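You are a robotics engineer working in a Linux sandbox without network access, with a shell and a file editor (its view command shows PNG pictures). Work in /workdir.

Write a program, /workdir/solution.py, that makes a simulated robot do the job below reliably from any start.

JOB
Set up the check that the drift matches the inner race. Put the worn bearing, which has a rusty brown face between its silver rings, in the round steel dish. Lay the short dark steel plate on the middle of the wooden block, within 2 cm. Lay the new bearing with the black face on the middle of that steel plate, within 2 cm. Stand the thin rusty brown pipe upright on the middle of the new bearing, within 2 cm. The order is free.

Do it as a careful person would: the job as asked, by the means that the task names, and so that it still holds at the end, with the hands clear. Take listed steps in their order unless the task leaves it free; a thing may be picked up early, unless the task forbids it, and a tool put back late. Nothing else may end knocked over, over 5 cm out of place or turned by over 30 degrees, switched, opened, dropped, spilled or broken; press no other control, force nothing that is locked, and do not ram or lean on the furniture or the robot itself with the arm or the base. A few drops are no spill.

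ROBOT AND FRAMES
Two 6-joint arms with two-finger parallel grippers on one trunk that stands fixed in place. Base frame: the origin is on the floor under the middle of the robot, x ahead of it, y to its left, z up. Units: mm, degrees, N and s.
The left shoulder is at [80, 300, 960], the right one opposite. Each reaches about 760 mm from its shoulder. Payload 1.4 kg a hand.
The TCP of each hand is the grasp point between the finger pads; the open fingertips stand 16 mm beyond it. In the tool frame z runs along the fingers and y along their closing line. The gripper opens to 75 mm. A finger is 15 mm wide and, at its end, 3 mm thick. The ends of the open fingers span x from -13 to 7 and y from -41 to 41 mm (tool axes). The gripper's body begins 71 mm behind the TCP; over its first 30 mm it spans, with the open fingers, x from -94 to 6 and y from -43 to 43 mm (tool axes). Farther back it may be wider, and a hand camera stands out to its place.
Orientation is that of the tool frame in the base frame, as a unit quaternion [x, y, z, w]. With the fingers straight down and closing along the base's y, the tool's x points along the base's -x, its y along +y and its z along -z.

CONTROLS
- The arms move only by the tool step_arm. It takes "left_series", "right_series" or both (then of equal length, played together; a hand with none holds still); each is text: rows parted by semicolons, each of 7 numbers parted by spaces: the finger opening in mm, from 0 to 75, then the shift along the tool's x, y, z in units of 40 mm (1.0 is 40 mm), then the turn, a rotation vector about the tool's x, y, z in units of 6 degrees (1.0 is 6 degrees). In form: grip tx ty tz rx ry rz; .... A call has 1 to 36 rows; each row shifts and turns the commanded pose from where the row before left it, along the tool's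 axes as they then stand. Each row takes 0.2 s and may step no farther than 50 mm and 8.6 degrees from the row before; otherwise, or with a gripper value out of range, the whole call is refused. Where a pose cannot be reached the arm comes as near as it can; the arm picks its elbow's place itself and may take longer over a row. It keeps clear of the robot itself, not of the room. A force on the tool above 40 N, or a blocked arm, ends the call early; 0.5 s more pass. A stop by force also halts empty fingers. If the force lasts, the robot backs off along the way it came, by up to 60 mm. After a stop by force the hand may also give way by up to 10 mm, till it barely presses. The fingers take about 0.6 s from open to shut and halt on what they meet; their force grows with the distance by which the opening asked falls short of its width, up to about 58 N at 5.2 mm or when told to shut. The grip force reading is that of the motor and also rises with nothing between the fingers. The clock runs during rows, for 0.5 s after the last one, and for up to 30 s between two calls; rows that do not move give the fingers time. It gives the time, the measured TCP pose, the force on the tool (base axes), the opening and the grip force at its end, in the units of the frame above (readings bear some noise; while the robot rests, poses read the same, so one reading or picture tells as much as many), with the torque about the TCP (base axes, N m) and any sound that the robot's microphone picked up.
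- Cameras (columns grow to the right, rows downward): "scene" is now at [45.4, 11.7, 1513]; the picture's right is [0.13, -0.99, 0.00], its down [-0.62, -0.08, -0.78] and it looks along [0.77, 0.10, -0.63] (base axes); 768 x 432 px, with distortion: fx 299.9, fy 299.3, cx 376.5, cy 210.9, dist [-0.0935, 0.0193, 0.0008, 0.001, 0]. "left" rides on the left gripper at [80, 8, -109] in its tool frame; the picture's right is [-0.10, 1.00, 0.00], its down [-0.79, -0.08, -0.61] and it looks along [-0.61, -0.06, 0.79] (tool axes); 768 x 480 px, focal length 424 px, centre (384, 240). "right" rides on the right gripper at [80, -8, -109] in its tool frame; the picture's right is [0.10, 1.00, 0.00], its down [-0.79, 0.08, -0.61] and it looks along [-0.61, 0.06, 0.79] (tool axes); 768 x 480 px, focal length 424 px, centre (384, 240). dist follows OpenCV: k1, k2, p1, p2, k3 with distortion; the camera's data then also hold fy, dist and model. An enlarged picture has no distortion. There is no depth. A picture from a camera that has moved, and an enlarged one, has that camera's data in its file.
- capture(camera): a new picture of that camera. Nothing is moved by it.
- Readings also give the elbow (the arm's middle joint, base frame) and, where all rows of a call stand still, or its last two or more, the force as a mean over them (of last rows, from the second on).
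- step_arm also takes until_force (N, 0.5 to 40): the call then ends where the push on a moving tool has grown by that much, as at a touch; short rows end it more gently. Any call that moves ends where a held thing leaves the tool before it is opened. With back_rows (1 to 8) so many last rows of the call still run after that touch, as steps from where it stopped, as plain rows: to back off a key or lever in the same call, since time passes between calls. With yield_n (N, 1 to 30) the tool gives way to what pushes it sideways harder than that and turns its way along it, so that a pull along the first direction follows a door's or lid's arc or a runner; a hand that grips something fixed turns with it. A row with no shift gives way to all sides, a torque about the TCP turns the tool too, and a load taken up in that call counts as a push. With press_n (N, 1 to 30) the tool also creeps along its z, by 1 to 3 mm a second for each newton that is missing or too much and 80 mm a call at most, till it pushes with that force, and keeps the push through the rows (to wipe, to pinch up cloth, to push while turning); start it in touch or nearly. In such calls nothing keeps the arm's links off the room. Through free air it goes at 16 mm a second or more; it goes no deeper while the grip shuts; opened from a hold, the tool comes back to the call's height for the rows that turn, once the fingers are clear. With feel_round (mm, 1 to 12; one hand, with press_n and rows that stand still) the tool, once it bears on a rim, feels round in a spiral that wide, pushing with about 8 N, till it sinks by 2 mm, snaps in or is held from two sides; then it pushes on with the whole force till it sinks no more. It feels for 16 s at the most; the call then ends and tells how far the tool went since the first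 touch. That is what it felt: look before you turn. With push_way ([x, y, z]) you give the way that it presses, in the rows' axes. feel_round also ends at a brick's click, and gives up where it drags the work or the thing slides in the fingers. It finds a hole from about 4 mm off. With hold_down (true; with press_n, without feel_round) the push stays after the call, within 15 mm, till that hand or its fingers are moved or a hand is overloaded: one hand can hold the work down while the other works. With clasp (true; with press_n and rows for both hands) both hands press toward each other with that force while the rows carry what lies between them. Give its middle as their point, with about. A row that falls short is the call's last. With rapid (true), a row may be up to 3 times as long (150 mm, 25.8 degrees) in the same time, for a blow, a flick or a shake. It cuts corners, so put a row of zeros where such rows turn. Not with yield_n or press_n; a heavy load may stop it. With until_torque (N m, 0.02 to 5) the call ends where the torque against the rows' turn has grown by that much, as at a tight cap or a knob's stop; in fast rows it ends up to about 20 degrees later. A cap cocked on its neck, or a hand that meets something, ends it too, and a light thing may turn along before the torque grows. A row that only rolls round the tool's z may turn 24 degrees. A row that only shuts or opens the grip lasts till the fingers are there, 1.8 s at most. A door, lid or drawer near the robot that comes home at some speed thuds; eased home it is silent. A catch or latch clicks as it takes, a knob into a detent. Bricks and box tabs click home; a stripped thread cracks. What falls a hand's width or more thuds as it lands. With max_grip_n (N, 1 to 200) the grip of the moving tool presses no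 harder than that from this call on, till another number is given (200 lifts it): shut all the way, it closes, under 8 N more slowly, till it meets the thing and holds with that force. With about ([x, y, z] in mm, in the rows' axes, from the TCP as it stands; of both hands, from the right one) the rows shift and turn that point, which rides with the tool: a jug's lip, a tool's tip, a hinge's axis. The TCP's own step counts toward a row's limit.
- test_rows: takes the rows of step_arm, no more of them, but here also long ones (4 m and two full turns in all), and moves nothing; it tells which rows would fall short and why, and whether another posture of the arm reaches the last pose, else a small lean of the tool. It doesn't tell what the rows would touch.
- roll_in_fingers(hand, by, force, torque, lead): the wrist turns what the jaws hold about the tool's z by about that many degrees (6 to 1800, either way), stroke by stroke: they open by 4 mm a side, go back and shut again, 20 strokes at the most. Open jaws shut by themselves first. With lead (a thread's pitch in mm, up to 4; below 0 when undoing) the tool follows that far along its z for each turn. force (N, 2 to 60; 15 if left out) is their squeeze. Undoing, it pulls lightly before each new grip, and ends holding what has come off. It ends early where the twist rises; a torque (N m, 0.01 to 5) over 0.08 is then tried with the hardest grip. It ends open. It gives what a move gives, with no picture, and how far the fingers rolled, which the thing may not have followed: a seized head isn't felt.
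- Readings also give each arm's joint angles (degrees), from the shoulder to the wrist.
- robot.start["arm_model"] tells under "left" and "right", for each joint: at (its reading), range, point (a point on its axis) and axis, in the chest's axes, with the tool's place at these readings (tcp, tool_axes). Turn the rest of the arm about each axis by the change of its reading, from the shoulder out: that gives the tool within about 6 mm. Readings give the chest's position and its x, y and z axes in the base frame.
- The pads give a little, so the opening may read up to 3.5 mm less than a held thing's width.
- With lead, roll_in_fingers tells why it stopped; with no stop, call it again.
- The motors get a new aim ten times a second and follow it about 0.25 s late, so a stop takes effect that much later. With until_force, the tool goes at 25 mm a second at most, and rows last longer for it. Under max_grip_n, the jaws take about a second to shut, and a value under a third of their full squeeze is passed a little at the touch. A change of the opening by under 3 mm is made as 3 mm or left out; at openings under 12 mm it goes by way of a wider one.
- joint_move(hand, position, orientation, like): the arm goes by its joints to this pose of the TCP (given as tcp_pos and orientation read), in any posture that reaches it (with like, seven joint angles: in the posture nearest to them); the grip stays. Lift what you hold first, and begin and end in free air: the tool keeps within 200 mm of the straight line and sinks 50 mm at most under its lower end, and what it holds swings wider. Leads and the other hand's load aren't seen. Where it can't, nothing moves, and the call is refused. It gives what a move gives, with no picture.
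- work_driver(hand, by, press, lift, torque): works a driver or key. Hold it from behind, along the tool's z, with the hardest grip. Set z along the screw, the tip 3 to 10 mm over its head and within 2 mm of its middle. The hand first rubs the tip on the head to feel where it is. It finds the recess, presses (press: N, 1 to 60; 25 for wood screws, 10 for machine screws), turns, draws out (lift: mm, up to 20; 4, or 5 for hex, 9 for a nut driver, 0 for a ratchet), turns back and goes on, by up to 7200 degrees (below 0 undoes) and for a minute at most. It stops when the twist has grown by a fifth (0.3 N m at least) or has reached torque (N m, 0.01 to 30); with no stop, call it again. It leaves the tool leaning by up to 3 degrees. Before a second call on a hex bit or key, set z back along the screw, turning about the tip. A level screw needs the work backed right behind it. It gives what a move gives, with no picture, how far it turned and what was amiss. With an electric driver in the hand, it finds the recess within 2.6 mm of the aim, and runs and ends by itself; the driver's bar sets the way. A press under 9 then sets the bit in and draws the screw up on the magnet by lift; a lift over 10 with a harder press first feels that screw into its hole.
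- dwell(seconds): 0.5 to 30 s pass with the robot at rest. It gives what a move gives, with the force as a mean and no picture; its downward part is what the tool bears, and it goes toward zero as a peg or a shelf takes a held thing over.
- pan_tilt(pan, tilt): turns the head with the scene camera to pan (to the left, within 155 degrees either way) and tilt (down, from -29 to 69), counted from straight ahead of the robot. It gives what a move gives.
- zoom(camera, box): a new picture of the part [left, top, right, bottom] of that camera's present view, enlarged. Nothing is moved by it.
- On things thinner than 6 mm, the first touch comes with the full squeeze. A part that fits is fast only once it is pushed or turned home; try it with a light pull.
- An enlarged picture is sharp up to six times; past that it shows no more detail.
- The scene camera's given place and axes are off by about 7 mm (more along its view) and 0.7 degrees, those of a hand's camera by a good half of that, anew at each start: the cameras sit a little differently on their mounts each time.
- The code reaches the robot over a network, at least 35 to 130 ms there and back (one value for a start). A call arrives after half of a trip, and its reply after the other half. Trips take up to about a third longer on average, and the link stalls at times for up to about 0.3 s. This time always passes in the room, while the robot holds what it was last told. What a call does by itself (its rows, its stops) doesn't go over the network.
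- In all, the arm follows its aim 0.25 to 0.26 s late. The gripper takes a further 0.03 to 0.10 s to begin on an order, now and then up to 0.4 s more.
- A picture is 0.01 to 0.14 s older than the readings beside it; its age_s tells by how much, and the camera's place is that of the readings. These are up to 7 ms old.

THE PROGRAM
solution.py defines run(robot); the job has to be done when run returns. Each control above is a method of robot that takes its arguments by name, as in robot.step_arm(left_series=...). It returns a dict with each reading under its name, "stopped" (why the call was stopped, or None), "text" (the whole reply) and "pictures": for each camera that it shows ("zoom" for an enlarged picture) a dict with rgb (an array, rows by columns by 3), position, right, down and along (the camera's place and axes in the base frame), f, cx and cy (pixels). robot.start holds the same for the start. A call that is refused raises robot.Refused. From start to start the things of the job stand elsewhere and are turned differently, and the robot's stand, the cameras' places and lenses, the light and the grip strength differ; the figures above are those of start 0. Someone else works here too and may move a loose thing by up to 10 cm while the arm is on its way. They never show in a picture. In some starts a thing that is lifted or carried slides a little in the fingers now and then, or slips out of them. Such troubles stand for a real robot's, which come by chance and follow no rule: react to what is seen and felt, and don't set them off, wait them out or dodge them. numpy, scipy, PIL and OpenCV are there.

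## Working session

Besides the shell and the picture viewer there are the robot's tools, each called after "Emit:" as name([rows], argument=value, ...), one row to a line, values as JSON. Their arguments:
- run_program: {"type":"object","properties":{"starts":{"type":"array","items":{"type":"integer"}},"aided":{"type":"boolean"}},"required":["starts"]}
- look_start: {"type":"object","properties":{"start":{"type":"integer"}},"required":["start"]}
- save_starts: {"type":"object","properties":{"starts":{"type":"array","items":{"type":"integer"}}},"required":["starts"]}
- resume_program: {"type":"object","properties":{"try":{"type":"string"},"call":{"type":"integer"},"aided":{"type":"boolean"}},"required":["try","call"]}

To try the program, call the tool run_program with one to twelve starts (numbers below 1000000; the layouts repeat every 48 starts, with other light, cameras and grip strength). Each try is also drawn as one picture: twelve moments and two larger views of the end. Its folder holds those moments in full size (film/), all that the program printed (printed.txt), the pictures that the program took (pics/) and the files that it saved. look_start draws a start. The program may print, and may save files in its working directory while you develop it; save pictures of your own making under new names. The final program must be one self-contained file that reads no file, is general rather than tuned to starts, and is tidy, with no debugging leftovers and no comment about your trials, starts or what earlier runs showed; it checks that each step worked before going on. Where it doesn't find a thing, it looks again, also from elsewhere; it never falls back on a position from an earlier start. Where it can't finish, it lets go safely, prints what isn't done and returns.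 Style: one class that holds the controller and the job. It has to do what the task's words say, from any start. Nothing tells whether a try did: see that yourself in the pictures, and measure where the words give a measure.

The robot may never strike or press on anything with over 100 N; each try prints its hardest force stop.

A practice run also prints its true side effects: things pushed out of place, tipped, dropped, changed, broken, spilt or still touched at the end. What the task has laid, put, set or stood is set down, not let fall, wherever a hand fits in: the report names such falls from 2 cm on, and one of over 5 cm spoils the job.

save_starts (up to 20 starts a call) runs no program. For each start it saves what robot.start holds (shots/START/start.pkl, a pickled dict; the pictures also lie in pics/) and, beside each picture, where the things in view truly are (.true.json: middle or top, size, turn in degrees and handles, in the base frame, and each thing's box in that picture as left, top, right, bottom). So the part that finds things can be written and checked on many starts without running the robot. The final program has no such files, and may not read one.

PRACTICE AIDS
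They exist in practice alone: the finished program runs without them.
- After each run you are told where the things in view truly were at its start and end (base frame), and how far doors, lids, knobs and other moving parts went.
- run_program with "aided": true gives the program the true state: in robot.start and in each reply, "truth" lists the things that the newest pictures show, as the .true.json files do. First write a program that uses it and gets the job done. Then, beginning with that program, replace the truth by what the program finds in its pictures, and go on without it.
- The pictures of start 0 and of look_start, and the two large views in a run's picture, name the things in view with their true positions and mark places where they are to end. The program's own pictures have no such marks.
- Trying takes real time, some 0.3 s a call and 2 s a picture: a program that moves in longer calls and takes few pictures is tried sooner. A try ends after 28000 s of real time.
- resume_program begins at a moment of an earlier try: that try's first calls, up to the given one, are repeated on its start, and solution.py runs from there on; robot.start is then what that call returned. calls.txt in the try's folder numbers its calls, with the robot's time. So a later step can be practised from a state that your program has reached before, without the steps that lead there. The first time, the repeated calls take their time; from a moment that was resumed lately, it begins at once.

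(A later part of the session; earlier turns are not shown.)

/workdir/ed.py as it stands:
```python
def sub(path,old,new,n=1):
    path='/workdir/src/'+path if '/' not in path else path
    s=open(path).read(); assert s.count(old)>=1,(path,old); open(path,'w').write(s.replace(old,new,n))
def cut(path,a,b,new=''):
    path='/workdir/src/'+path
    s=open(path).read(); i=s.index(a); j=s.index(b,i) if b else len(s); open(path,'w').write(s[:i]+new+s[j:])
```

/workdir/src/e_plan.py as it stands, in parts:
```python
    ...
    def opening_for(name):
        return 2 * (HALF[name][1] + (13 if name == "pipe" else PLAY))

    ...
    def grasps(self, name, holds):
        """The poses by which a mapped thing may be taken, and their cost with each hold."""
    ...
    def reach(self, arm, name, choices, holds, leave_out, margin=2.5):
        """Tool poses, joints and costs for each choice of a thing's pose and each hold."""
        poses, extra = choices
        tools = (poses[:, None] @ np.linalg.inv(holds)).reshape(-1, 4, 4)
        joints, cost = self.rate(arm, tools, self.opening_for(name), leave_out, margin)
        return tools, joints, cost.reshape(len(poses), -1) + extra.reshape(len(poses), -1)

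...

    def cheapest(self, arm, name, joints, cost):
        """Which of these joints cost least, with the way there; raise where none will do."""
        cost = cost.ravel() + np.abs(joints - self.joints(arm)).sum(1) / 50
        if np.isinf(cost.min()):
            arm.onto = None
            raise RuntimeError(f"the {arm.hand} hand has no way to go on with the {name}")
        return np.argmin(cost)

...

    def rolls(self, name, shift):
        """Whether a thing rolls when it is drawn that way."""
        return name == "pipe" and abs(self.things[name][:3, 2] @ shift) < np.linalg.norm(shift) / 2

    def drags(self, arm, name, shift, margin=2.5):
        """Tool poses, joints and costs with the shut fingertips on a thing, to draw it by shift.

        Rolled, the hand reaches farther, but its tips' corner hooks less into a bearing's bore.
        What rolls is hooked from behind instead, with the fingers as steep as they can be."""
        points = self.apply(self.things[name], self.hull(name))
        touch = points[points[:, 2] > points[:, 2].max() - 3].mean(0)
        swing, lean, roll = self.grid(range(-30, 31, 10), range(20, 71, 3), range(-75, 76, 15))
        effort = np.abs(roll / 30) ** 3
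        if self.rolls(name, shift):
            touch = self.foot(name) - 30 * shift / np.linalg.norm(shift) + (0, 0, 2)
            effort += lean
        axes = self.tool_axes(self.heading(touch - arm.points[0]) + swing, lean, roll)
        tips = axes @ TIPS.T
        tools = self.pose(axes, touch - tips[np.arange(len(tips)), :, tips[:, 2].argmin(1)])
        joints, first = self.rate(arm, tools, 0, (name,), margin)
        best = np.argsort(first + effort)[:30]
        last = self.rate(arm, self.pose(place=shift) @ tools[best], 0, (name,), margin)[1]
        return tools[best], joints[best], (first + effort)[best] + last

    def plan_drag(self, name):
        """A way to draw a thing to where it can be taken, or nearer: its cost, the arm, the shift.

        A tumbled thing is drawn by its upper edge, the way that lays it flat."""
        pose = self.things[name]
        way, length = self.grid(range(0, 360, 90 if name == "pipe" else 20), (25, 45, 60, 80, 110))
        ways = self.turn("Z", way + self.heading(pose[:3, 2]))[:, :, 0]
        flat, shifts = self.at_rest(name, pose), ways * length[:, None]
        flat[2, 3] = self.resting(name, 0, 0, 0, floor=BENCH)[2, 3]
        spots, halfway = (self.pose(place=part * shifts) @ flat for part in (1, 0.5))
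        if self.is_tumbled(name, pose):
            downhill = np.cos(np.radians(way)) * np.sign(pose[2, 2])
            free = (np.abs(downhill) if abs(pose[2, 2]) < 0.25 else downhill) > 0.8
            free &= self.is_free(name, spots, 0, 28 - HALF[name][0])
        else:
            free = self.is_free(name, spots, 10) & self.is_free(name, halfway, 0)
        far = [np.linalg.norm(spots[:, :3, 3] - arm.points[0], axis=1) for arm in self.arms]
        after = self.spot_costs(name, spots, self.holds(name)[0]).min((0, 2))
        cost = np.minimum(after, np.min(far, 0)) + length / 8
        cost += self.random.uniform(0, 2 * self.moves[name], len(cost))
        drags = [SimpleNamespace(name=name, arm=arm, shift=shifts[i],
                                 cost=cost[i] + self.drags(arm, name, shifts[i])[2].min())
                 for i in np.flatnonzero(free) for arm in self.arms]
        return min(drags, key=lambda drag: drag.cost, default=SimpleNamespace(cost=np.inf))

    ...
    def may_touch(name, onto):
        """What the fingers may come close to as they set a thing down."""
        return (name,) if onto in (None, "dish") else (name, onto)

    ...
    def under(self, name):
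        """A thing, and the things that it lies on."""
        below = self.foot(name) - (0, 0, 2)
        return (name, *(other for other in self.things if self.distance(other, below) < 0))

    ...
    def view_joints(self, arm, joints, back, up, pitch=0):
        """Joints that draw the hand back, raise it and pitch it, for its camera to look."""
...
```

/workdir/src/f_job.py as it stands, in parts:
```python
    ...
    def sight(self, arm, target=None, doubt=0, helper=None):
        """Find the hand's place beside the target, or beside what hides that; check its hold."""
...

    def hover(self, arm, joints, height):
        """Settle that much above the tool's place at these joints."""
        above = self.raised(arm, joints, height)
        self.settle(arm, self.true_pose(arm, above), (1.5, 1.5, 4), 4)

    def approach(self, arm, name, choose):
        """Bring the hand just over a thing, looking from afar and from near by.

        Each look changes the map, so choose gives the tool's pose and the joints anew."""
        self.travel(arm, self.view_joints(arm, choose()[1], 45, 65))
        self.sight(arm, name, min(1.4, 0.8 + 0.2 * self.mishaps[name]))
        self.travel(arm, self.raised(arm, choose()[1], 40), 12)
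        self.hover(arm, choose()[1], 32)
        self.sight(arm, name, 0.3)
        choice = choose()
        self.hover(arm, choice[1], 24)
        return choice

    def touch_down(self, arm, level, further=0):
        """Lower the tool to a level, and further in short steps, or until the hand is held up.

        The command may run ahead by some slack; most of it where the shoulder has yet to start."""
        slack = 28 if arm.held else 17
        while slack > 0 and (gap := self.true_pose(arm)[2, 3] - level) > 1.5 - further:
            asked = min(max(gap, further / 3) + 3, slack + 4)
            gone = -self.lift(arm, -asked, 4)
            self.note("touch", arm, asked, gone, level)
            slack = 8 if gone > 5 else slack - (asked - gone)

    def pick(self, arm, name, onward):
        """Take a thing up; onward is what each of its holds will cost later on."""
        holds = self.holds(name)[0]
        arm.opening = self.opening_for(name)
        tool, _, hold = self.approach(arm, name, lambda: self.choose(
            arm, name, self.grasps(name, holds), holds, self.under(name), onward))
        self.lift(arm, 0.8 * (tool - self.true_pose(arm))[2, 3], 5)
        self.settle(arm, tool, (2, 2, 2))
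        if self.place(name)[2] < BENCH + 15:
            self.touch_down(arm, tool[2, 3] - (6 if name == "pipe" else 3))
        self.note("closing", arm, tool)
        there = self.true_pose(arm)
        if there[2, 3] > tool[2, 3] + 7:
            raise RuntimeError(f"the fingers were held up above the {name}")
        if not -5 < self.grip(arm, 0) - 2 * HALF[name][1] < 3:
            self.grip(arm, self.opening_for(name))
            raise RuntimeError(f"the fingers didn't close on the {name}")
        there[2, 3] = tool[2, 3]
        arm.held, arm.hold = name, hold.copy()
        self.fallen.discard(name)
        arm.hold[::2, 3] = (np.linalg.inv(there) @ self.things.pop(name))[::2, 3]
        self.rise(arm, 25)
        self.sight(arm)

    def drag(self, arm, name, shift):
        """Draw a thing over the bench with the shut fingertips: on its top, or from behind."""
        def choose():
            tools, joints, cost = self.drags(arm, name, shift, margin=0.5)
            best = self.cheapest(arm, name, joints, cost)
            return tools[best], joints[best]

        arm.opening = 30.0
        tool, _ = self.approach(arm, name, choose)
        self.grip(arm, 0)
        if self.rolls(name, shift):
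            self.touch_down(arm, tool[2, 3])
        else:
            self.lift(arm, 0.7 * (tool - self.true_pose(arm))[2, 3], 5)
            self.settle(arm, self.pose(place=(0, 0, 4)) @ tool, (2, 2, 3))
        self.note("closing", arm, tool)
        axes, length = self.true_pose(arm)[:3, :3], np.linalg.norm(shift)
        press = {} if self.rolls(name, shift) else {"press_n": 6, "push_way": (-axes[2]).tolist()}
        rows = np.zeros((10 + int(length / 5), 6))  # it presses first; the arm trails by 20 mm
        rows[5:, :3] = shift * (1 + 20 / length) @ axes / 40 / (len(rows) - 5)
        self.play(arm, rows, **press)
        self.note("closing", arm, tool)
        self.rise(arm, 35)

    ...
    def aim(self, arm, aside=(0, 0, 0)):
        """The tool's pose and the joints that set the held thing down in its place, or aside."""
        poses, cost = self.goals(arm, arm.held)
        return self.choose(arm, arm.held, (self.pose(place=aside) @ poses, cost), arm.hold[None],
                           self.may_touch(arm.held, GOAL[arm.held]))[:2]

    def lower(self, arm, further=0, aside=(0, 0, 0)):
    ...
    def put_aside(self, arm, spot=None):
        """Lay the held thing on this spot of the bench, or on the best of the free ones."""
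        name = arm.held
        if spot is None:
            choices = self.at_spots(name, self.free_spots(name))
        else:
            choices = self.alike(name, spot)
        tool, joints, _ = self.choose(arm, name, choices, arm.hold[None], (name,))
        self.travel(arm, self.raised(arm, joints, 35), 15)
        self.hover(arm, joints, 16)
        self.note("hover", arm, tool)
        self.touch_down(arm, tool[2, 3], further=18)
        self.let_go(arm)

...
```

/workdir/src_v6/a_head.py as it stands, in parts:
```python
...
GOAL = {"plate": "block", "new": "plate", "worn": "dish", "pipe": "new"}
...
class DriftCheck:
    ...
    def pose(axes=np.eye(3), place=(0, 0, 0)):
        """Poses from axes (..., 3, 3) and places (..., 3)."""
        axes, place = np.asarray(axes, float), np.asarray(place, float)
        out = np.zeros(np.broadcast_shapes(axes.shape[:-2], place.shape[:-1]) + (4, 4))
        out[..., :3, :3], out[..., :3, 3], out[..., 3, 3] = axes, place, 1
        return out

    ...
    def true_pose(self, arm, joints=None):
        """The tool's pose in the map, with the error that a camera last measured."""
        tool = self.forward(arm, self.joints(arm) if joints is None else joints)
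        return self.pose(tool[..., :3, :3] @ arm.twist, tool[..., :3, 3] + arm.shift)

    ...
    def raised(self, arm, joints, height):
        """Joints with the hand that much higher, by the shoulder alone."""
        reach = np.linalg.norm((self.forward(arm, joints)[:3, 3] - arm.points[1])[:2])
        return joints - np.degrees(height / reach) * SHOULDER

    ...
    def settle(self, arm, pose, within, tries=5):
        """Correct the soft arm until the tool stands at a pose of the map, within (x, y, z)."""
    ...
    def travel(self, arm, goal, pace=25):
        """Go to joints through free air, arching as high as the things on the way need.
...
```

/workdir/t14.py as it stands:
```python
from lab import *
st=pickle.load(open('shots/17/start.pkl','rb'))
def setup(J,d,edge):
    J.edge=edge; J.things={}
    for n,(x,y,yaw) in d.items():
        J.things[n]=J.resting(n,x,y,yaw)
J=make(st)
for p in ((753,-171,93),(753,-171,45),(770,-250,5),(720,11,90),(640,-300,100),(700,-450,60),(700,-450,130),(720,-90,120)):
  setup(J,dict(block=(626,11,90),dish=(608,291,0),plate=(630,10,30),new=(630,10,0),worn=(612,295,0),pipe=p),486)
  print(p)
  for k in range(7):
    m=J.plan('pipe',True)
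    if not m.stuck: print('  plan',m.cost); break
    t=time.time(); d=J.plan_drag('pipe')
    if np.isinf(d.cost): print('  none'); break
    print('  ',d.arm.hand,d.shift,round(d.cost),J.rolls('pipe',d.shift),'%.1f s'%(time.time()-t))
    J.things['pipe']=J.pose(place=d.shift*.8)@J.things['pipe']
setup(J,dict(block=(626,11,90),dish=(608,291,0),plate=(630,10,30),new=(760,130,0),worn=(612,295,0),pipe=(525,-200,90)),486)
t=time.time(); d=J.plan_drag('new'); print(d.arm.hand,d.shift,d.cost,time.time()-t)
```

```bash
cd /workdir; python3 - <<'EOF'
from ed import *
cut('e_plan.py','    def cheapest(self','    def rolls(self','''    def cheapest(self, arm, name, options, inertia=0.02):
        """The tool's pose, the joints and the number of the best option; raise if none will do.

        Each degree that a joint has to turn for it costs inertia."""
        tools, joints, cost = options
        cost = cost.ravel() + inertia * np.abs(joints - self.joints(arm)).sum(1)
        best = np.argmin(cost)
        if np.isinf(cost[best]):
            arm.onto = None
            raise RuntimeError(f"the {arm.hand} hand has no way to go on with the {name}")
        return tools[best], joints[best], best

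    def choose(self, arm, choices, leave_out):
        """The tool's pose and the joints for the best of these poses of the held thing."""
        options = self.reach(arm, arm.held, choices, arm.hold[None], leave_out, margin=0.5)
        return self.cheapest(arm, arm.held, options)[:2]

''')
sub('e_plan.py','best = np.argsort(first + effort)[:30]','best = np.argsort(first + effort)[:200]')
sub('e_plan.py','''                 for i in np.flatnonzero(free) for arm in self.arms]''','''                 for i in sorted(np.flatnonzero(free), key=cost.item)[:25] for arm in self.arms]''')
cut('f_job.py','    def hover(self','    def touch_down','''    def hover(self, arm, joints, height):
        """Settle that much above the tool's place at these joints."""
        above = self.raised(arm, joints, height)
        if np.abs(above - self.joints(arm)).max() > 25:
            self.travel(arm, above, 12)
        self.settle(arm, self.true_pose(arm, above), (1.5, 1.5, 4), 4)

    def approach(self, arm, name, options):
        """Bring the hand just over a thing, looking from afar and from near by.

        Each look changes the map, so the options are weighed anew; a new posture counts against
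        them, as the arm's error differs there. Return the tool's pose and the option's number."""
        def choose(inertia=0.1):
            return self.cheapest(arm, name, options(), inertia)

        self.travel(arm, self.view_joints(arm, choose(0.02)[1], 45, 65))
        self.sight(arm, name, min(1.4, 0.8 + 0.2 * self.mishaps[name]))
        self.travel(arm, self.raised(arm, choose()[1], 40), 12)
        self.hover(arm, choose()[1], 32)
        self.sight(arm, name, 0.3)
        tool, joints, number = choose()
        self.hover(arm, joints, 24)
        return tool, number

''')
sub('f_job.py','''        holds = self.holds(name)[0]
        arm.opening = self.opening_for(name)
        tool, _, hold = self.approach(arm, name, lambda: self.choose(
            arm, name, self.grasps(name, holds), holds, self.under(name), onward))
''','''        def options():
            poses, extra = self.grasps(name, holds)
            return self.reach(arm, name, (poses, extra + onward), holds, self.under(name), 0.5)

        holds = self.holds(name)[0]
        arm.opening = self.opening_for(name)
        tool, number = self.approach(arm, name, options)
''')
sub('f_job.py','arm.held, arm.hold = name, hold.copy()','arm.held, arm.hold = name, holds[number % len(holds)]')
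sub('f_job.py','''        def choose():
            tools, joints, cost = self.drags(arm, name, shift, margin=0.5)
            best = self.cheapest(arm, name, joints, cost)
            return tools[best], joints[best]

        arm.opening = 30.0
        tool, _ = self.approach(arm, name, choose)
''','''        arm.opening = 30.0
        tool, _ = self.approach(arm, name, lambda: self.drags(arm, name, shift, margin=0.5))
''')
sub('f_job.py','''        return self.choose(arm, arm.held, (self.pose(place=aside) @ poses, cost), arm.hold[None],
                           self.may_touch(arm.held, GOAL[arm.held]))[:2]
''','''        return self.choose(arm, (self.pose(place=aside) @ poses, cost),
                           self.may_touch(arm.held, GOAL[arm.held]))
''')
sub('f_job.py','tool, joints, _ = self.choose(arm, name, choices, arm.hold[None], (name,))','tool, joints = self.choose(arm, choices, (name,))')
EOF
sh mk.sh; grep -n "self.choose(\|cheapest(" src/*.py | cut -c1-140; python3 t14.py | tail -8; sh rs.sh "J.moves['worn']=1"
```

```text
src/e_plan.py:184:    def cheapest(self, arm, name, options, inertia=0.02):
src/e_plan.py:199:        return self.cheapest(arm, arm.held, options)[:2]
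src/f_job.py:38:            return self.cheapest(arm, name, options(), inertia)
src/f_job.py:126:        return self.choose(arm, (self.pose(place=aside) @ poses, cost),
src/f_job.py:200:        tool, joints = self.choose(arm, choices, (name,))
   right [-95.3  55.    0. ] 73 True 2.8 s
  plan 32.123760141307486
(700, -450, 130)
  plan 30.82864760833594
(720, -90, 120)
   right [-95.3 -55.    0. ] 670 True 1.7 s
  plan 37.35439364572795
left [-60.   0.   0.] 17.44636063984065 2.3645212650299072
```

Emit:
resume_program(try="045_start232", call=97, aided=true)

```text
start 232: the program ran to its end; ended at 497 s after 149 calls; force stops 0; side effects: none; picture: runs/047_start232/film.png
truly, at the start (base frame, mm): worn bearing middle [624.0, 13.0, 866.0], turned -77.0 degrees; dish top [583.0, 185.0, 874.0], turned 26.0 degrees; short press plate middle [496.0, -76.0, 866.0], turned -90.0 degrees; hardwood block top [620.0, -90.0, 898.0], turned -90.0 degrees; new bearing middle [551.0, 20.0, 866.0], turned -64.0 degrees; steel drift pipe middle [524.0, -226.0, 872.0], turned -85.0 degrees; steel parts dish middle [583.0, 185.0, 881.0], turned 26.0 degrees; hardwood block middle [620.0, -90.0, 879.0], turned -90.0 degrees; new bearing inner race middle [551.0, 20.0, 866.0], turned to 0.0 degrees (shut 0.0, open 360.0); worn bearing inner race middle [624.0, 13.0, 866.0], turned to 0.0 degrees (shut 0.0, open 360.0); long nut driver middle [748.0, 437.0, 871.0], turned -90.0 degrees
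truly, at the end (base frame, mm): worn bearing middle [584.0, 186.0, 880.0], turned -61.0 degrees; dish top [583.0, 185.0, 874.0], turned 26.0 degrees; short press plate middle [618.0, -89.0, 904.0], turned -160.0 degrees; hardwood block top [620.0, -90.0, 898.0], turned -90.0 degrees; new bearing middle [618.0, -90.0, 916.0], turned -74.0 degrees; steel drift pipe middle [618.0, -91.0, 990.0], turned 29.0 degrees; worn bearing inner race middle [584.0, 186.0, 880.0], turned to 1.3 degrees (shut 0.0, open 360.0); steel parts dish middle [583.0, 185.0, 881.0], turned 26.0 degrees; long nut driver middle [748.0, 437.0, 871.0], turned -90.0 degrees; housing screw middle [715.0, -690.0, 864.0], turned -10.0 degrees
truly, parts that move: new bearing inner race turns from 0 (shut) to 360 (open) degrees: 0 at the start, 0 to 0.3 on the way, 0.3 at the end; worn bearing inner race turns from 0 (shut) to 360 (open) degrees: 0 at the start, 0 to 1.3 on the way, 1.3 at the end; bearing box lid turns from 0 (shut) to 150 (open) degrees: -0 at the start, -0 to -0 on the way, -0 at the end; front puller jaw turns from -6 (shut) to 28 (open) degrees: -0.3 at the start, -0.3 to -0.3 on the way, -0.3 at the end
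```

```bash
cd /workdir; ls; cat final.sh; wc -l src/*.py
```

```text
an1.py
an2.py
an3.py
an4.py
chk.py
data.py
dev.py
dr.py
ed.py
ex.sh
f1.txt
f2.txt
feas.py
final.sh
final_a.py
fing.py
fing2.py
fing3.py
kin.py
lab.py
lg.sh
loc.pkl
loc.py
loc2.py
mk.sh
mont.py
pics
rs.sh
runs
sd.py
sd2.py
sd3.py
sd4.py
sd5.py
sd6.py
shots
solution.py
src
src_v1
src_v2
src_v3
src_v4
src_v5
src_v6
st.sh
start0
sv.py
sz.py
t1.py
t10.py
t11.py
t12.py
t13.py
t14.py
t15.py
t2.py
t3.py
t4.py
t5.py
t6.py
t7.py
t8.py
t9.py
tab.py
v
xr.sh
#!/bin/sh
cd /workdir && python3 - <<'EOT'
import glob,re
s=''.join(open(f).read() for f in sorted(glob.glob('src/[a-f]_*.py')))
s=s.replace('''    def note(self, *what):
        pass

''','')
s=re.sub(r'(?m)^ *self\.note\(.*\n','',s)
s=s.rstrip('\n')+'\n\n\ndef run(robot):\n    DriftCheck(robot).run()\n'
open('solution.py','w').write(s)
EOT
python3 -c "import solution"; python3 -m pyflakes solution.py 2>/dev/null; wc -l solution.py
  330 src/a_head.py
  148 src/b_vision.py
  142 src/c_hand.py
   54 src/collect.py
  238 src/d_scene.py
  280 src/e_plan.py
  325 src/f_job.py
   15 src/x_base.py
   38 src/x_touch.py
   70 src/z_dev.py
 1640 total
```

```bash
cd /workdir; sh final.sh; awk 'length>100' solution.py; python3 -m pyflakes solution.py; sed -n 1,480p solution.py
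```

```text
1444 solution.py
"""Drift check: worn bearing into the dish; plate, new bearing and pipe stacked on the block.

Poses are 4x4 matrices in the base frame (mm, degrees). The scene camera maps the bench by
fitting each thing's outline to its pictures; a hand camera then tells where its hand truly is
in that map before anything is touched. After each move the bench is mapped anew.
"""
from collections import Counter
from contextlib import suppress
from functools import cache
from itertools import product
from types import SimpleNamespace

import cv2
import numpy as np
from scipy.spatial.transform import Rotation

HANDS = ("left", "right")
BENCH, BENCH_THICK = 860.0, 40.0  # the bench top's height and thickness
NEAR_SIDE, FAR_SIDE, TILE = 330, 1020, 280  # the scene camera's tiles: x range and half width
HEAD_TILT = 48
SIDE_BOX = [176, 110, 592, 370]  # the part of a hand's picture that shows between its fingers

NAMES = ("block", "dish", "plate", "new", "worn", "pipe")  # what can bear a thing comes before it
BOXES, BEARINGS = ("block", "plate"), ("new", "worn")
ROUND = ("dish", "pipe", *BEARINGS)
GOAL = {"plate": "block", "new": "plate", "worn": "dish", "pipe": "new"}
# Half sizes along each thing's own axes. The pipe's z points to its flared, struck head.
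HALF = {"block": (50, 45, 19), "plate": (42.5, 19, 6), "new": (20, 20, 6), "worn": (20, 20, 6),
        "dish": (74, 74, 21), "pipe": (12, 12, 67.5)}
# The least and the most of each face's redness and brightness beside the bench (logarithms).
COLOURS = {"block": ((-1, 1), (0.2, 2)), "plate": ((0.03, 0.2), (-0.8, 0.2)),
           "pipe": ((0.06, 0.4), (-1.6, 0)), "new": ((-1, -0.04), (-2, 2)),
           "worn": ((0.08, 1), (-2, 2))}
# The least share of its outline at which a thing counts as seen: on the bench, and from near by.
FOUND, CLEAR = {**dict.fromkeys(NAMES, 0.33), "pipe": 0.41}, 0.35

# How a fallen thing may lean, or stand on edge: its turns about its own y and x axes.
TUMBLES = {"plate": [(tilt, 0) for tilt in (15, 30, 45, 90)]
                    + [(0, tilt) for tilt in (20, 40, 65, 90)],
           "pipe": [(tilt, 0) for tilt in (60, 70, 80, 100, 110, 120)],
           **dict.fromkeys(BEARINGS, [(tilt, 0) for tilt in (20, 40, 65, 90, 115)])}

DISH_FLOOR = 14  # how high above the bench the dish bears a thing
# How far a thing may have slid (mm) and turned (degrees) in the fingers, in the tool's axes.
SLIDE = {"plate": (4, 1, 4, 1, 4, 1), "pipe": (6, 1, 4, 1, 4, 1), "new": (3, 1, 3, 0, 0, 0),
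         "worn": (3, 1, 3, 0, 0, 0)}
# How far off the middle (mm) and how tilted (degrees) a thing may be set down, for more reach.
LEEWAY = {"plate": (8, 6), "new": (8, 10), "worn": (25, 10), "pipe": (1.5, 1)}
REGRASP = 10  # the cost of laying a thing down to take it anew
MOST_MOVES = 9  # how often one thing is moved before it is given up

PARK = np.array([-35.0, -5, 105, 45, 90, 0])  # joints; swung out of the scene camera's view
WAIT = np.array([-11.0, 38, 58, 45, 90, 0])  # the same with a load: low, and over the bench
SHOULDER = np.array([0.0, 1, 0, 0, 0, 0])  # a turn of the shoulder alone lowers the hand
PIPE_SAG = np.array([0.0, 0, 0, 1.5, 0, 0])  # how far the pipe's weight bends the wrist
STRAIGHT_ELBOW = 20.0  # near this reading the arm is stretched
PINCH = np.array([0.0, 0, 11])  # where the fingertips hold a thing (tool axes)
TIPS = np.array([(7, -2, 17.5), (7, 2, 17.5), (-9, -2, 17), (-9, 2, 17)])  # the shut tips' corners
PLAY = 6  # how far each open finger stands from the thing that it is to take
# A finger's outer and inner outline, as its hand's camera sees them (tool axes, from its pad).
FINGER_EDGES = (((6, 0, 16), (6, 1.5, 16), (6, 3.2, 8), (6, 5.6, -8), (6, 8, -16), (6, 12.2, -26),
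                 (6, 18.1, -40), (6, 22.9, -52)),
                ((0, 0, 17), (-8, 0, 15.2), (-16, 0, 8), (-30, 0, -19)))


class DriftCheck:
    """The controller of both arms, and the job."""

    def __init__(self, robot):
        self.robot = robot
        self.now = robot.start
        self.arms = [self.read_arm(hand) for hand in HANDS]
        self.things = {}
        self.edge = None
        self.bench_colour = None
        self.scene = None
        self.random = np.random.default_rng(0)
        self.moves, self.mishaps, self.fallen, self.busy_with = Counter(), Counter(), set(), None

    # ---------------------------------------------------------------- geometry

    @staticmethod
    def pose(axes=np.eye(3), place=(0, 0, 0)):
        """Poses from axes (..., 3, 3) and places (..., 3)."""
        axes, place = np.asarray(axes, float), np.asarray(place, float)
        out = np.zeros(np.broadcast_shapes(axes.shape[:-2], place.shape[:-1]) + (4, 4))
        out[..., :3, :3], out[..., :3, 3], out[..., 3, 3] = axes, place, 1
        return out

    @staticmethod
    def turn(order, *angles):
        """Rotation matrices for turns about the moving axes named in order."""
        angles = np.stack(np.broadcast_arrays(*angles), -1)
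        turns = Rotation.from_euler(order, angles.reshape(-1, len(order)), degrees=True)
        return turns.as_matrix().reshape(*angles.shape[:-1], 3, 3)

    @classmethod
    def tool_axes(cls, heading, lean, roll=0):
        """Fingers down, leant toward heading with the camera behind, then rolled."""
        return cls.turn("ZYZ", heading, 180 - np.asarray(lean), roll)

    @classmethod
    def nudged(cls, pose, steps, pivot):
        """A pose after small steps (..., 6): a shift, and a rotation vector about pivot."""
        spin = Rotation.from_rotvec(steps[..., 3:], degrees=True).as_matrix()
        return cls.pose(spin, pivot - spin @ pivot + steps[..., :3]) @ pose

    @staticmethod
    def apply(pose, points):
        """Points (n, 3) carried by poses (..., 4, 4)."""
        return points @ np.swapaxes(pose[..., :3, :3], -1, -2) + pose[..., None, :3, 3]

    @staticmethod
    def grid(*values):
        """Every combination of the values, as one flat array for each."""
        return [a.ravel() for a in np.meshgrid(*[np.asarray(v, float) for v in values])]

    @staticmethod
    def heading(vector):
        return np.degrees(np.arctan2(vector[..., 1], vector[..., 0]))

    def place(self, name):
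        return self.things[name][:3, 3]

    def distance(self, name, points):
        """How far points lie outside a mapped thing (below 0 inside); of the dish, its wall."""
        local = (points - self.place(name)) @ self.things[name][:3, :3]
        radius = np.hypot(local[..., 0], local[..., 1])
        if name in BOXES:
            over = np.abs(local) - HALF[name]
        elif name == "dish":
            from_wall = np.abs(radius - 67 - local[..., 2] / 3) - 3
            over = np.stack([from_wall, np.abs(local[..., 2]) - HALF[name][2]], -1)
        else:
            over = np.stack([radius, np.abs(local[..., 2])], -1) - HALF[name][1:]
        return np.linalg.norm(np.maximum(over, 0), axis=-1) + np.minimum(over.max(-1), 0)

    @staticmethod
    def hull(name):
        """Points on the outside of a thing, in its own axes."""
        a, b, c = HALF[name]
        if name in BOXES:
            return np.array(list(product(np.linspace(-a, a, 5), (-b, 0, b), (-c, c))))
        return np.array([(a * np.cos(t), b * np.sin(t), z) for t in np.arange(8) * np.pi / 4
                         for z in np.linspace(-c, c, 2 + int(c // 12))])

    @staticmethod
    def hand_points(opening):
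        """Points on the outside of the fingers, and of the rest of the hand (tool axes)."""
        fingers = [(x, side * (opening / 2 + y), z)
                   for z, thick, width in ((16, 3, 15), (6, 4, 23), (-6, 6, 30), (-17, 9, 40),
                                           (-28, 13.5, 50), (-40, 19, 62), (-55, 25, 80),
                                           (-72, 32, 100))
                   for x in np.linspace(6, 6 - width, 2 + width // 20)
                   for y in (0, thick) for side in (-1, 1)]
        body = product((6, -27, -60, -94), (-50, -17, 17, 50), (-71, -100))
        wrist = product((-10, -44, -78), (-30, 30), (-130, -165, -200))
        rod = product((0, 20, 40, 60), (-10, 10), (-113, -125))
        camera = [(x, y, z) for x, z in ((104, -120), (89, -101), (70, -116), (85, -135))
                  for y in (-20, 0, 20)]
        return np.array(fingers), np.array([*body, *wrist, *rod, *camera], float)

    # ---------------------------------------------------------------- kinematics

    def read_arm(self, hand):
        """An arm's model in the base frame, with all that is kept track of for it."""
        model = self.now["arm_model"][hand]
        real = np.linalg.norm(model["axis"], axis=1) > 0.5
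        chest = self.pose(np.transpose(self.now["chest axes"]), self.now["chest position"])
        axes = np.array(model["axis"])[real] @ chest[:3, :3].T
        tool = Rotation.from_matrix(np.transpose(model["tool_axes"])).as_matrix()
        read = self.pose(Rotation.from_quat(self.now[hand + "_orientation"]).as_matrix(),
                         self.now[hand + "_tcp_pos"])
        return SimpleNamespace(
            hand=hand, real=real, at=np.array(model["at"])[real],
            range=np.array(model["range"])[real], axes=axes / np.linalg.norm(axes, axis=1)[:, None],
            points=self.apply(chest, np.array(model["point"])[real]),
            tool=chest @ self.pose(tool, model["tcp"]),
            mount=np.linalg.inv(read) @ self.view_of(self.now["pictures"][hand]).pose,
            mount_errors=[], errors=[], twist=np.eye(3), shift=np.zeros(3),
            opening=75.0, held=None, hold=None, onto=None, tries=0)

    def joints(self, arm):
        return np.array(self.now[arm.hand + "_joint angles"])[arm.real]

    def forward(self, arm, joints, with_axes=False):
        """The tool's pose, as the motors would read it, at joints (..., 6)."""
        chain, points, axes = self.pose(), [], []
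        for i, (axis, point) in enumerate(zip(arm.axes, arm.points)):
            angle = np.radians(joints[..., i] - arm.at[i])[..., None, None]
            cross = np.cross(np.eye(3), axis)
            spin = np.eye(3) + np.sin(angle) * cross + (1 - np.cos(angle)) * (cross @ cross)
            chain = chain @ self.pose(spin, point - spin @ point)
            points.append(chain[..., :3, :3] @ point + chain[..., :3, 3])
            axes.append(chain[..., :3, :3] @ axis)
        tool = chain @ arm.tool
        return (tool, np.stack(points, -2), np.stack(axes, -2)) if with_axes else tool

    def true_pose(self, arm, joints=None):
        """The tool's pose in the map, with the error that a camera last measured."""
        tool = self.forward(arm, self.joints(arm) if joints is None else joints)
        return self.pose(tool[..., :3, :3] @ arm.twist, tool[..., :3, 3] + arm.shift)

    def seen_at(self, arm, tool):
        """Take note that the tool truly stands at this pose of the map."""
        read = self.forward(arm, self.joints(arm))
        arm.twist, arm.shift = read[:3, :3].T @ tool[:3, :3], tool[:3, 3] - read[:3, 3]
        arm.errors.insert(0, (self.joints(arm), arm.twist, arm.shift))

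    def step_toward(self, arm, joints, poses, damping):
        """Steps of joints (n, 6) toward poses of the map, and the miss (mm; 3.5 to a degree)."""
        tool, points, lines = self.forward(arm, joints, with_axes=True)
        axes = tool[:, :3, :3] @ arm.twist
        swing = Rotation.from_matrix(poses[:, :3, :3] @ axes.swapaxes(1, 2))
        miss = np.hstack([poses[:, :3, 3] - arm.shift - tool[:, :3, 3], 200 * swing.as_rotvec()])
        slope = np.concatenate([np.cross(lines, tool[:, None, :3, 3] - points), 200 * lines], 2)
        normal = slope @ slope.swapaxes(1, 2) + damping ** 2 * np.eye(6)
        return np.degrees(np.linalg.solve(normal, slope @ miss[..., None])[..., 0]), miss

    def inverse(self, arm, poses):
        """Joints for poses (n, 4, 4) of the map, and the degrees to spare (below 0: no reach)."""
        wrists = self.apply(poses, np.array([[-44, 0, -170]]))[:, 0] - arm.shift - arm.points[0]
        joints = np.tile([0.0, 35, 75, 30, 90, 0], (len(poses), 1))
        joints[:, 0] = self.heading(wrists) * arm.axes[0, 2]
        spare = np.full(len(poses), -1.0)
        open_ = np.flatnonzero(np.linalg.norm(wrists, axis=1) < 640)
        for _ in range(20):
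            if not len(open_):
                break
            step, miss = self.step_toward(arm, joints[open_], poses[open_], 10)
            joints[open_] += step / np.maximum(1, np.abs(step).max(1, keepdims=True) / 25)
            there = np.linalg.norm(miss, axis=1) < 0.5
            spare[open_[there]], open_ = np.inf, open_[~there]
        limits = np.minimum(joints - arm.range[:, 0], arm.range[:, 1] - joints).min(1)
        return joints, np.min([spare, limits, joints[:, 2] - STRAIGHT_ELBOW], 0)

    # ---------------------------------------------------------------- moving

    def play(self, arm, rows, **options):
        """Run rows of shifts and turns; raise where the call is stopped."""
        for first in range(0, len(rows), 36):
            text = ";".join(" ".join(f"{v:.4f}" for v in (arm.opening, *row))
                            for row in rows[first:first + 36])
            self.now = self.robot.step_arm(**{arm.hand + "_series": text}, **options)
            if self.now["stopped"]:
                raise RuntimeError(f"the {arm.hand} arm was stopped: {self.now['stopped']}")

    def follow(self, arm, path, pace, **options):
        """Go along a path of joints, easing in and out, at about pace (mm a row)."""
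        tools = self.forward(arm, path)
        steps = np.linalg.inv(tools[:-1]) @ tools[1:]
        effort = np.maximum(np.linalg.norm(steps[:, :3, 3], axis=1) / pace,
                            np.degrees(Rotation.from_matrix(steps[:, :3, :3]).magnitude()) / 5)
        effort = np.r_[0, np.cumsum(effort + 1e-9)]
        time = np.linspace(0, 1, 2 + int(1.3 * effort[-1]))
        share = 0.6 * time + 0.2 * (1 - np.cos(np.pi * time))
        path = np.transpose([np.interp(share * effort[-1], effort, joint) for joint in path.T])
        tools = self.forward(arm, path)
        steps = np.linalg.inv(tools[:-1]) @ tools[1:]
        turns = Rotation.from_matrix(steps[:, :3, :3]).as_rotvec(degrees=True)
        self.play(arm, np.hstack([steps[:, :3, 3] / 40, turns / 6]), **options)

    def move(self, arm, goal, pace=10, **options):
        self.follow(arm, np.linspace(self.joints(arm), goal, 12), pace, **options)

    def raised(self, arm, joints, height):
        """Joints with the hand that much higher, by the shoulder alone."""
        reach = np.linalg.norm((self.forward(arm, joints)[:3, 3] - arm.points[1])[:2])
        return joints - np.degrees(height / reach) * SHOULDER

    def lift(self, arm, height, pace=8):
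        """Ask the shoulder for that much more height; return how much the hand has gained."""
        before = self.true_pose(arm)[2, 3]
        self.move(arm, self.raised(arm, self.joints(arm), height), pace)
        return self.true_pose(arm)[2, 3] - before

    def rise(self, arm, height):
        """Gain about that much height, against the load and the shoulder's friction."""
        for _ in range(3):
            if height > 5:
                height -= self.lift(arm, height + 12)

    def settle(self, arm, pose, within, tries=5):
        """Correct the soft arm until the tool stands at a pose of the map, within (x, y, z)."""
        too_high = []
        for _ in range(tries):
            step, miss = self.step_toward(arm, self.joints(arm)[None], pose[None], 60)
            if (np.abs(miss[0]) < (*within, 3.5, 3.5, 3.5)).all():
                break
            too_high.append(-miss[0, 2])
            if sum(too_high[1:]) > 42:
                raise RuntimeError(f"the {arm.hand} hand is held up")
            self.move(arm, self.joints(arm) + step[0], 6)

    def travel(self, arm, goal, pace=25):
        """Go to joints through free air, arching as high as the things on the way need.

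        After a long way, the arm's error is taken to be the one seen in the nearest posture."""
        time = np.linspace(0, 1, 41)[:, None]
        start = self.joints(arm)
        share = np.clip((time - 0.1) / 0.8, 0, 1)
        arch = np.minimum(1, np.minimum(time, 1 - time) / 0.1)
        line = start + (goal - start) * share
        arched = [line - lift * arch * SHOULDER for lift in (0, 1.5, 3, 5, 8, 12, 17, 24)]
        from_ends = np.linalg.norm(self.forward(arm, line)[:, None, :3, 3]
                                   - self.forward(arm, line[[0, -1]])[:, :3, 3], axis=2).min(1)
        for path in arched:
            room = self.room(arm, self.true_pose(arm, path), arm.opening, bench=True)
            wanted = np.minimum(25, min(room[0], room[-1]) - 1 + 0.3 * from_ends)
            if (room >= wanted).all():
                break
        self.follow(arm, path, pace)
        if arm.errors and np.abs(goal - start).max() > 35:
            _, arm.twist, arm.shift = min(arm.errors, key=lambda seen: np.abs(seen[0] - goal).sum())

    def grip(self, arm, opening, force=200):
        """Set the fingers and return the gap that they come to."""
        arm.opening = float(opening)
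        self.play(arm, np.zeros((2 if force == 200 else 5, 6)), max_grip_n=force)
        return self.gap(arm)

    def park(self, arm):
        """Take a hand out of the scene camera's view."""
        goal = WAIT if arm.held else PARK
        if np.abs(self.joints(arm) - goal).max() > 8:
            self.travel(arm, goal)

    # ---------------------------------------------------------------- pictures

    @staticmethod
    def edge_map(tone, faint=0.035):
        """Per pixel, how clear an edge is there, times the cosine and sine of twice its angle.

        An edge as weak as faint counts half."""
        across, down = (cv2.Sobel(tone, -1, *order, scale=1 / 8).reshape(*tone.shape[:2], -1)
                        for order in ((1, 0), (0, 1)))
        edges = np.dstack([(across ** 2 - down ** 2).mean(2), (2 * across * down).mean(2)])
        strength = np.sqrt((across ** 2 + down ** 2).mean(2))[..., None]
        return edges / ((strength + 1e-6) * (strength + faint))

    def view_of(self, picture):
        """A picture with its camera and its edges; the edges of rust aren't fooled by shadows."""
        axes = np.stack([picture["right"], picture["down"], picture["along"]], 1)
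        rgb = np.asarray(picture["rgb"], np.float32)
        tone = np.log(cv2.GaussianBlur(rgb, (0, 0), 0.7) + 25)
        edges = self.edge_map(tone)
        redness = np.log(cv2.GaussianBlur(rgb, (0, 0), 1) + 8) @ np.float32([2, -1, -1])
        return SimpleNamespace(
            pose=self.pose(Rotation.from_matrix(axes).as_matrix(), picture["position"]), rgb=rgb,
            f=picture["f"], centre=np.array([picture["cx"], picture["cy"]]), tone=tone, edges=edges,
            rust=0.5 * edges + 0.7 * self.edge_map(redness), blurred={},
            seen=np.ones(rgb.shape[:2], np.float32))

    @staticmethod
    def pixels(view, points):
        """Where points, in the camera's axes, lie in its picture."""
        return view.f * points[..., :2] / np.maximum(points[..., 2:], 1) + view.centre

    @staticmethod
    def sample(image, pixels):
        """The image's values at pixels (m, n, 2); zero outside it."""
        return cv2.remap(image, pixels.astype(np.float32), None, cv2.INTER_LINEAR)

    @staticmethod
    @cache
    def outline(name):
        """Points on a thing's edges: place, direction, and the normals of the two faces there."""
        rows = []
        x, y, z = np.eye(3)

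        def line(start, end, first, second):
            start, way = np.array(start, float), np.subtract(end, start)
            count = 2 + int(np.linalg.norm(way) / 9)
            rows.extend((start + way * (i + 0.5) / count, way / count, first, second)
                        for i in range(count))

        def circle(radius, height, face, wall):
            count = 16 + int(radius / 3)
            for t in np.arange(count) * 2 * np.pi / count:
                out = x * np.cos(t) + y * np.sin(t)
                way = np.cross(z, out) * 2 * np.pi * radius / count
                rows.append((radius * out + height * z, way, face * z, wall * out))

        if name == "finger":
            for edge in FINGER_EDGES:
                for start, end in zip(edge, edge[1:]):
                    line(start, end, x, -z)
        elif name == "bench":
            for depth in (0, BENCH_THICK):
                line((0, -240, -depth), (0, 240, -depth), -x, z)
        elif name in BOXES:
            for turn, one, two in product(range(3), (-1, 1), (-1, 1)):
                way, first, second = np.roll(np.eye(3), turn, 0) * [[1], [one], [two]]
                line((first + second - way) * HALF[name], (first + second + way) * HALF[name],
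                     first, second)
        elif name == "dish":
            circle(74, 21, 1, 0)
            circle(68, -19, 0, -1)
            circle(66, -21, 0, 1)
        elif name == "pipe":
            for side, radius in ((-1, 12), (1, 14)):
                line((0, 12 * side, -67.5), (0, 12 * side, 60), x, x)
                line((0, 12.3 * side, 61), (0, 14 * side, 66.5), x, x)
                circle(radius, 67.5 * side, side, 1)
                circle(8.5, 67.5 * side, side, 0)
        else:
            for radius in (8.6, 11.7, 17.2, 19.8):
                circle(radius, 6, 1, 0)
            circle(20, -6, 0, 1)
        return np.array(rows).transpose(1, 0, 2)

    def mask(self, view, points, border=5):
        """Leave out the part of a picture that a body covers (points in the camera's axes)."""
        corners = cv2.convexHull(self.pixels(view, points).clip(-5000, 5000).astype(np.int32))
        cv2.fillConvexPoly(view.seen, corners, 0)
        cv2.polylines(view.seen, [corners], True, 0, border)
        view.blurred.clear()

    @staticmethod
    def copy_of(view):
        return SimpleNamespace(**{**vars(view), "seen": view.seen.copy(), "blurred": {}})

    def edges_in(self, view, name, poses):
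        """For poses of a thing in the camera's axes: its edges' ends in pixels, and which show."""
        eye = -np.einsum("mi,mij->mj", poses[:, :3, 3], poses[:, :3, :3])
        if name in ROUND:
            spin = self.turn("Z", self.heading(eye))
            poses, eye = poses @ self.pose(spin), np.einsum("mi,mij->mj", eye, spin)
        places, ways, *normals = self.outline(name)
        facing = np.maximum(*[eye @ normal.T - (places * normal).sum(1) for normal in normals]) > 0
        poses = poses.astype(np.float32)
        starts, ends = (self.pixels(view, self.apply(poses, (places + side * ways).astype("f")))
                        for side in (-0.5, 0.5))
        return starts, ends, facing

    def match(self, view, name, poses, blur=0):
        """For poses of a thing in the camera's axes: pixels of outline on edges, and in view."""
        kind = (name == "pipe", blur)
        if kind not in view.blurred:
            edges = (view.rust if name == "pipe" else view.edges) * view.seen[..., None]
            edges = cv2.GaussianBlur(edges, (0, 0), blur) * (1 + 0.6 * blur) if blur else edges
            view.blurred[kind] = np.dstack([edges, view.seen]).astype(np.float32)
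        starts, ends, facing = self.edges_in(view, name, poses)
        found = self.sample(view.blurred[kind], (starts + ends) / 2)
        right, down = np.moveaxis(ends - starts, -1, 0)
        length = np.hypot(right, down) + 1e-6
        along = found[..., 0] * (down ** 2 - right ** 2) - 2 * found[..., 1] * right * down
        return (along / length * facing).sum(1), (length * found[..., 2] * facing).sum(1)

    def clearness(self, view, name, poses, blur=0):
        """The share, about 0 to 0.8, of a thing's outline that shows at poses in the map."""
        on_edges, in_view = self.match(view, name, np.linalg.inv(view.pose) @ poses, blur)
        return on_edges / (in_view + 60)

    def search(self, score, spread, blurs, count=200, start=0):
        """The step, of about the given spread, that scores best as the picture is sharpened."""
        spread = np.asarray(spread, float)
        middle, scatter = start + np.zeros(len(spread)), np.eye(len(spread))
        for blur in np.repeat(blurs, 3):
            tries = self.random.multivariate_normal(middle, scatter, count).clip(-3.5, 3.5)
            tries[0] = middle
            merit = score(tries * spread, blur) - 0.004 * (tries ** 2 * (spread > 0)).sum(1)
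            best = tries[np.argsort(-merit)[:count // 10]]
            scatter = 0.2 * scatter + 0.8 * (best - middle).T @ (best - middle) / len(best)
            middle = best[:len(best) // 2].mean(0)
        return middle * spread

    def best_search(self, score, spread, blurs, rounds=1):
        """The best step of several searches, and its score. Later rounds begin at random."""
        steps = np.array([self.search(score, spread, blurs[skip:], 250,
                                      (number > 0) * self.random.normal(size=len(spread)))
                          for number in range(rounds) for skip in (0, 0, 1, 2)])
        scores = score(steps, 0)
        return steps[np.argmax(scores)], scores.max()

    # ---------------------------------------------------------------- the hand cameras

    def hand_view(self, arm, box=None):
        """A picture from the hand, placed by its own fingers, which are then masked out."""
        if box:
python3.13: No module named pyflakes
```

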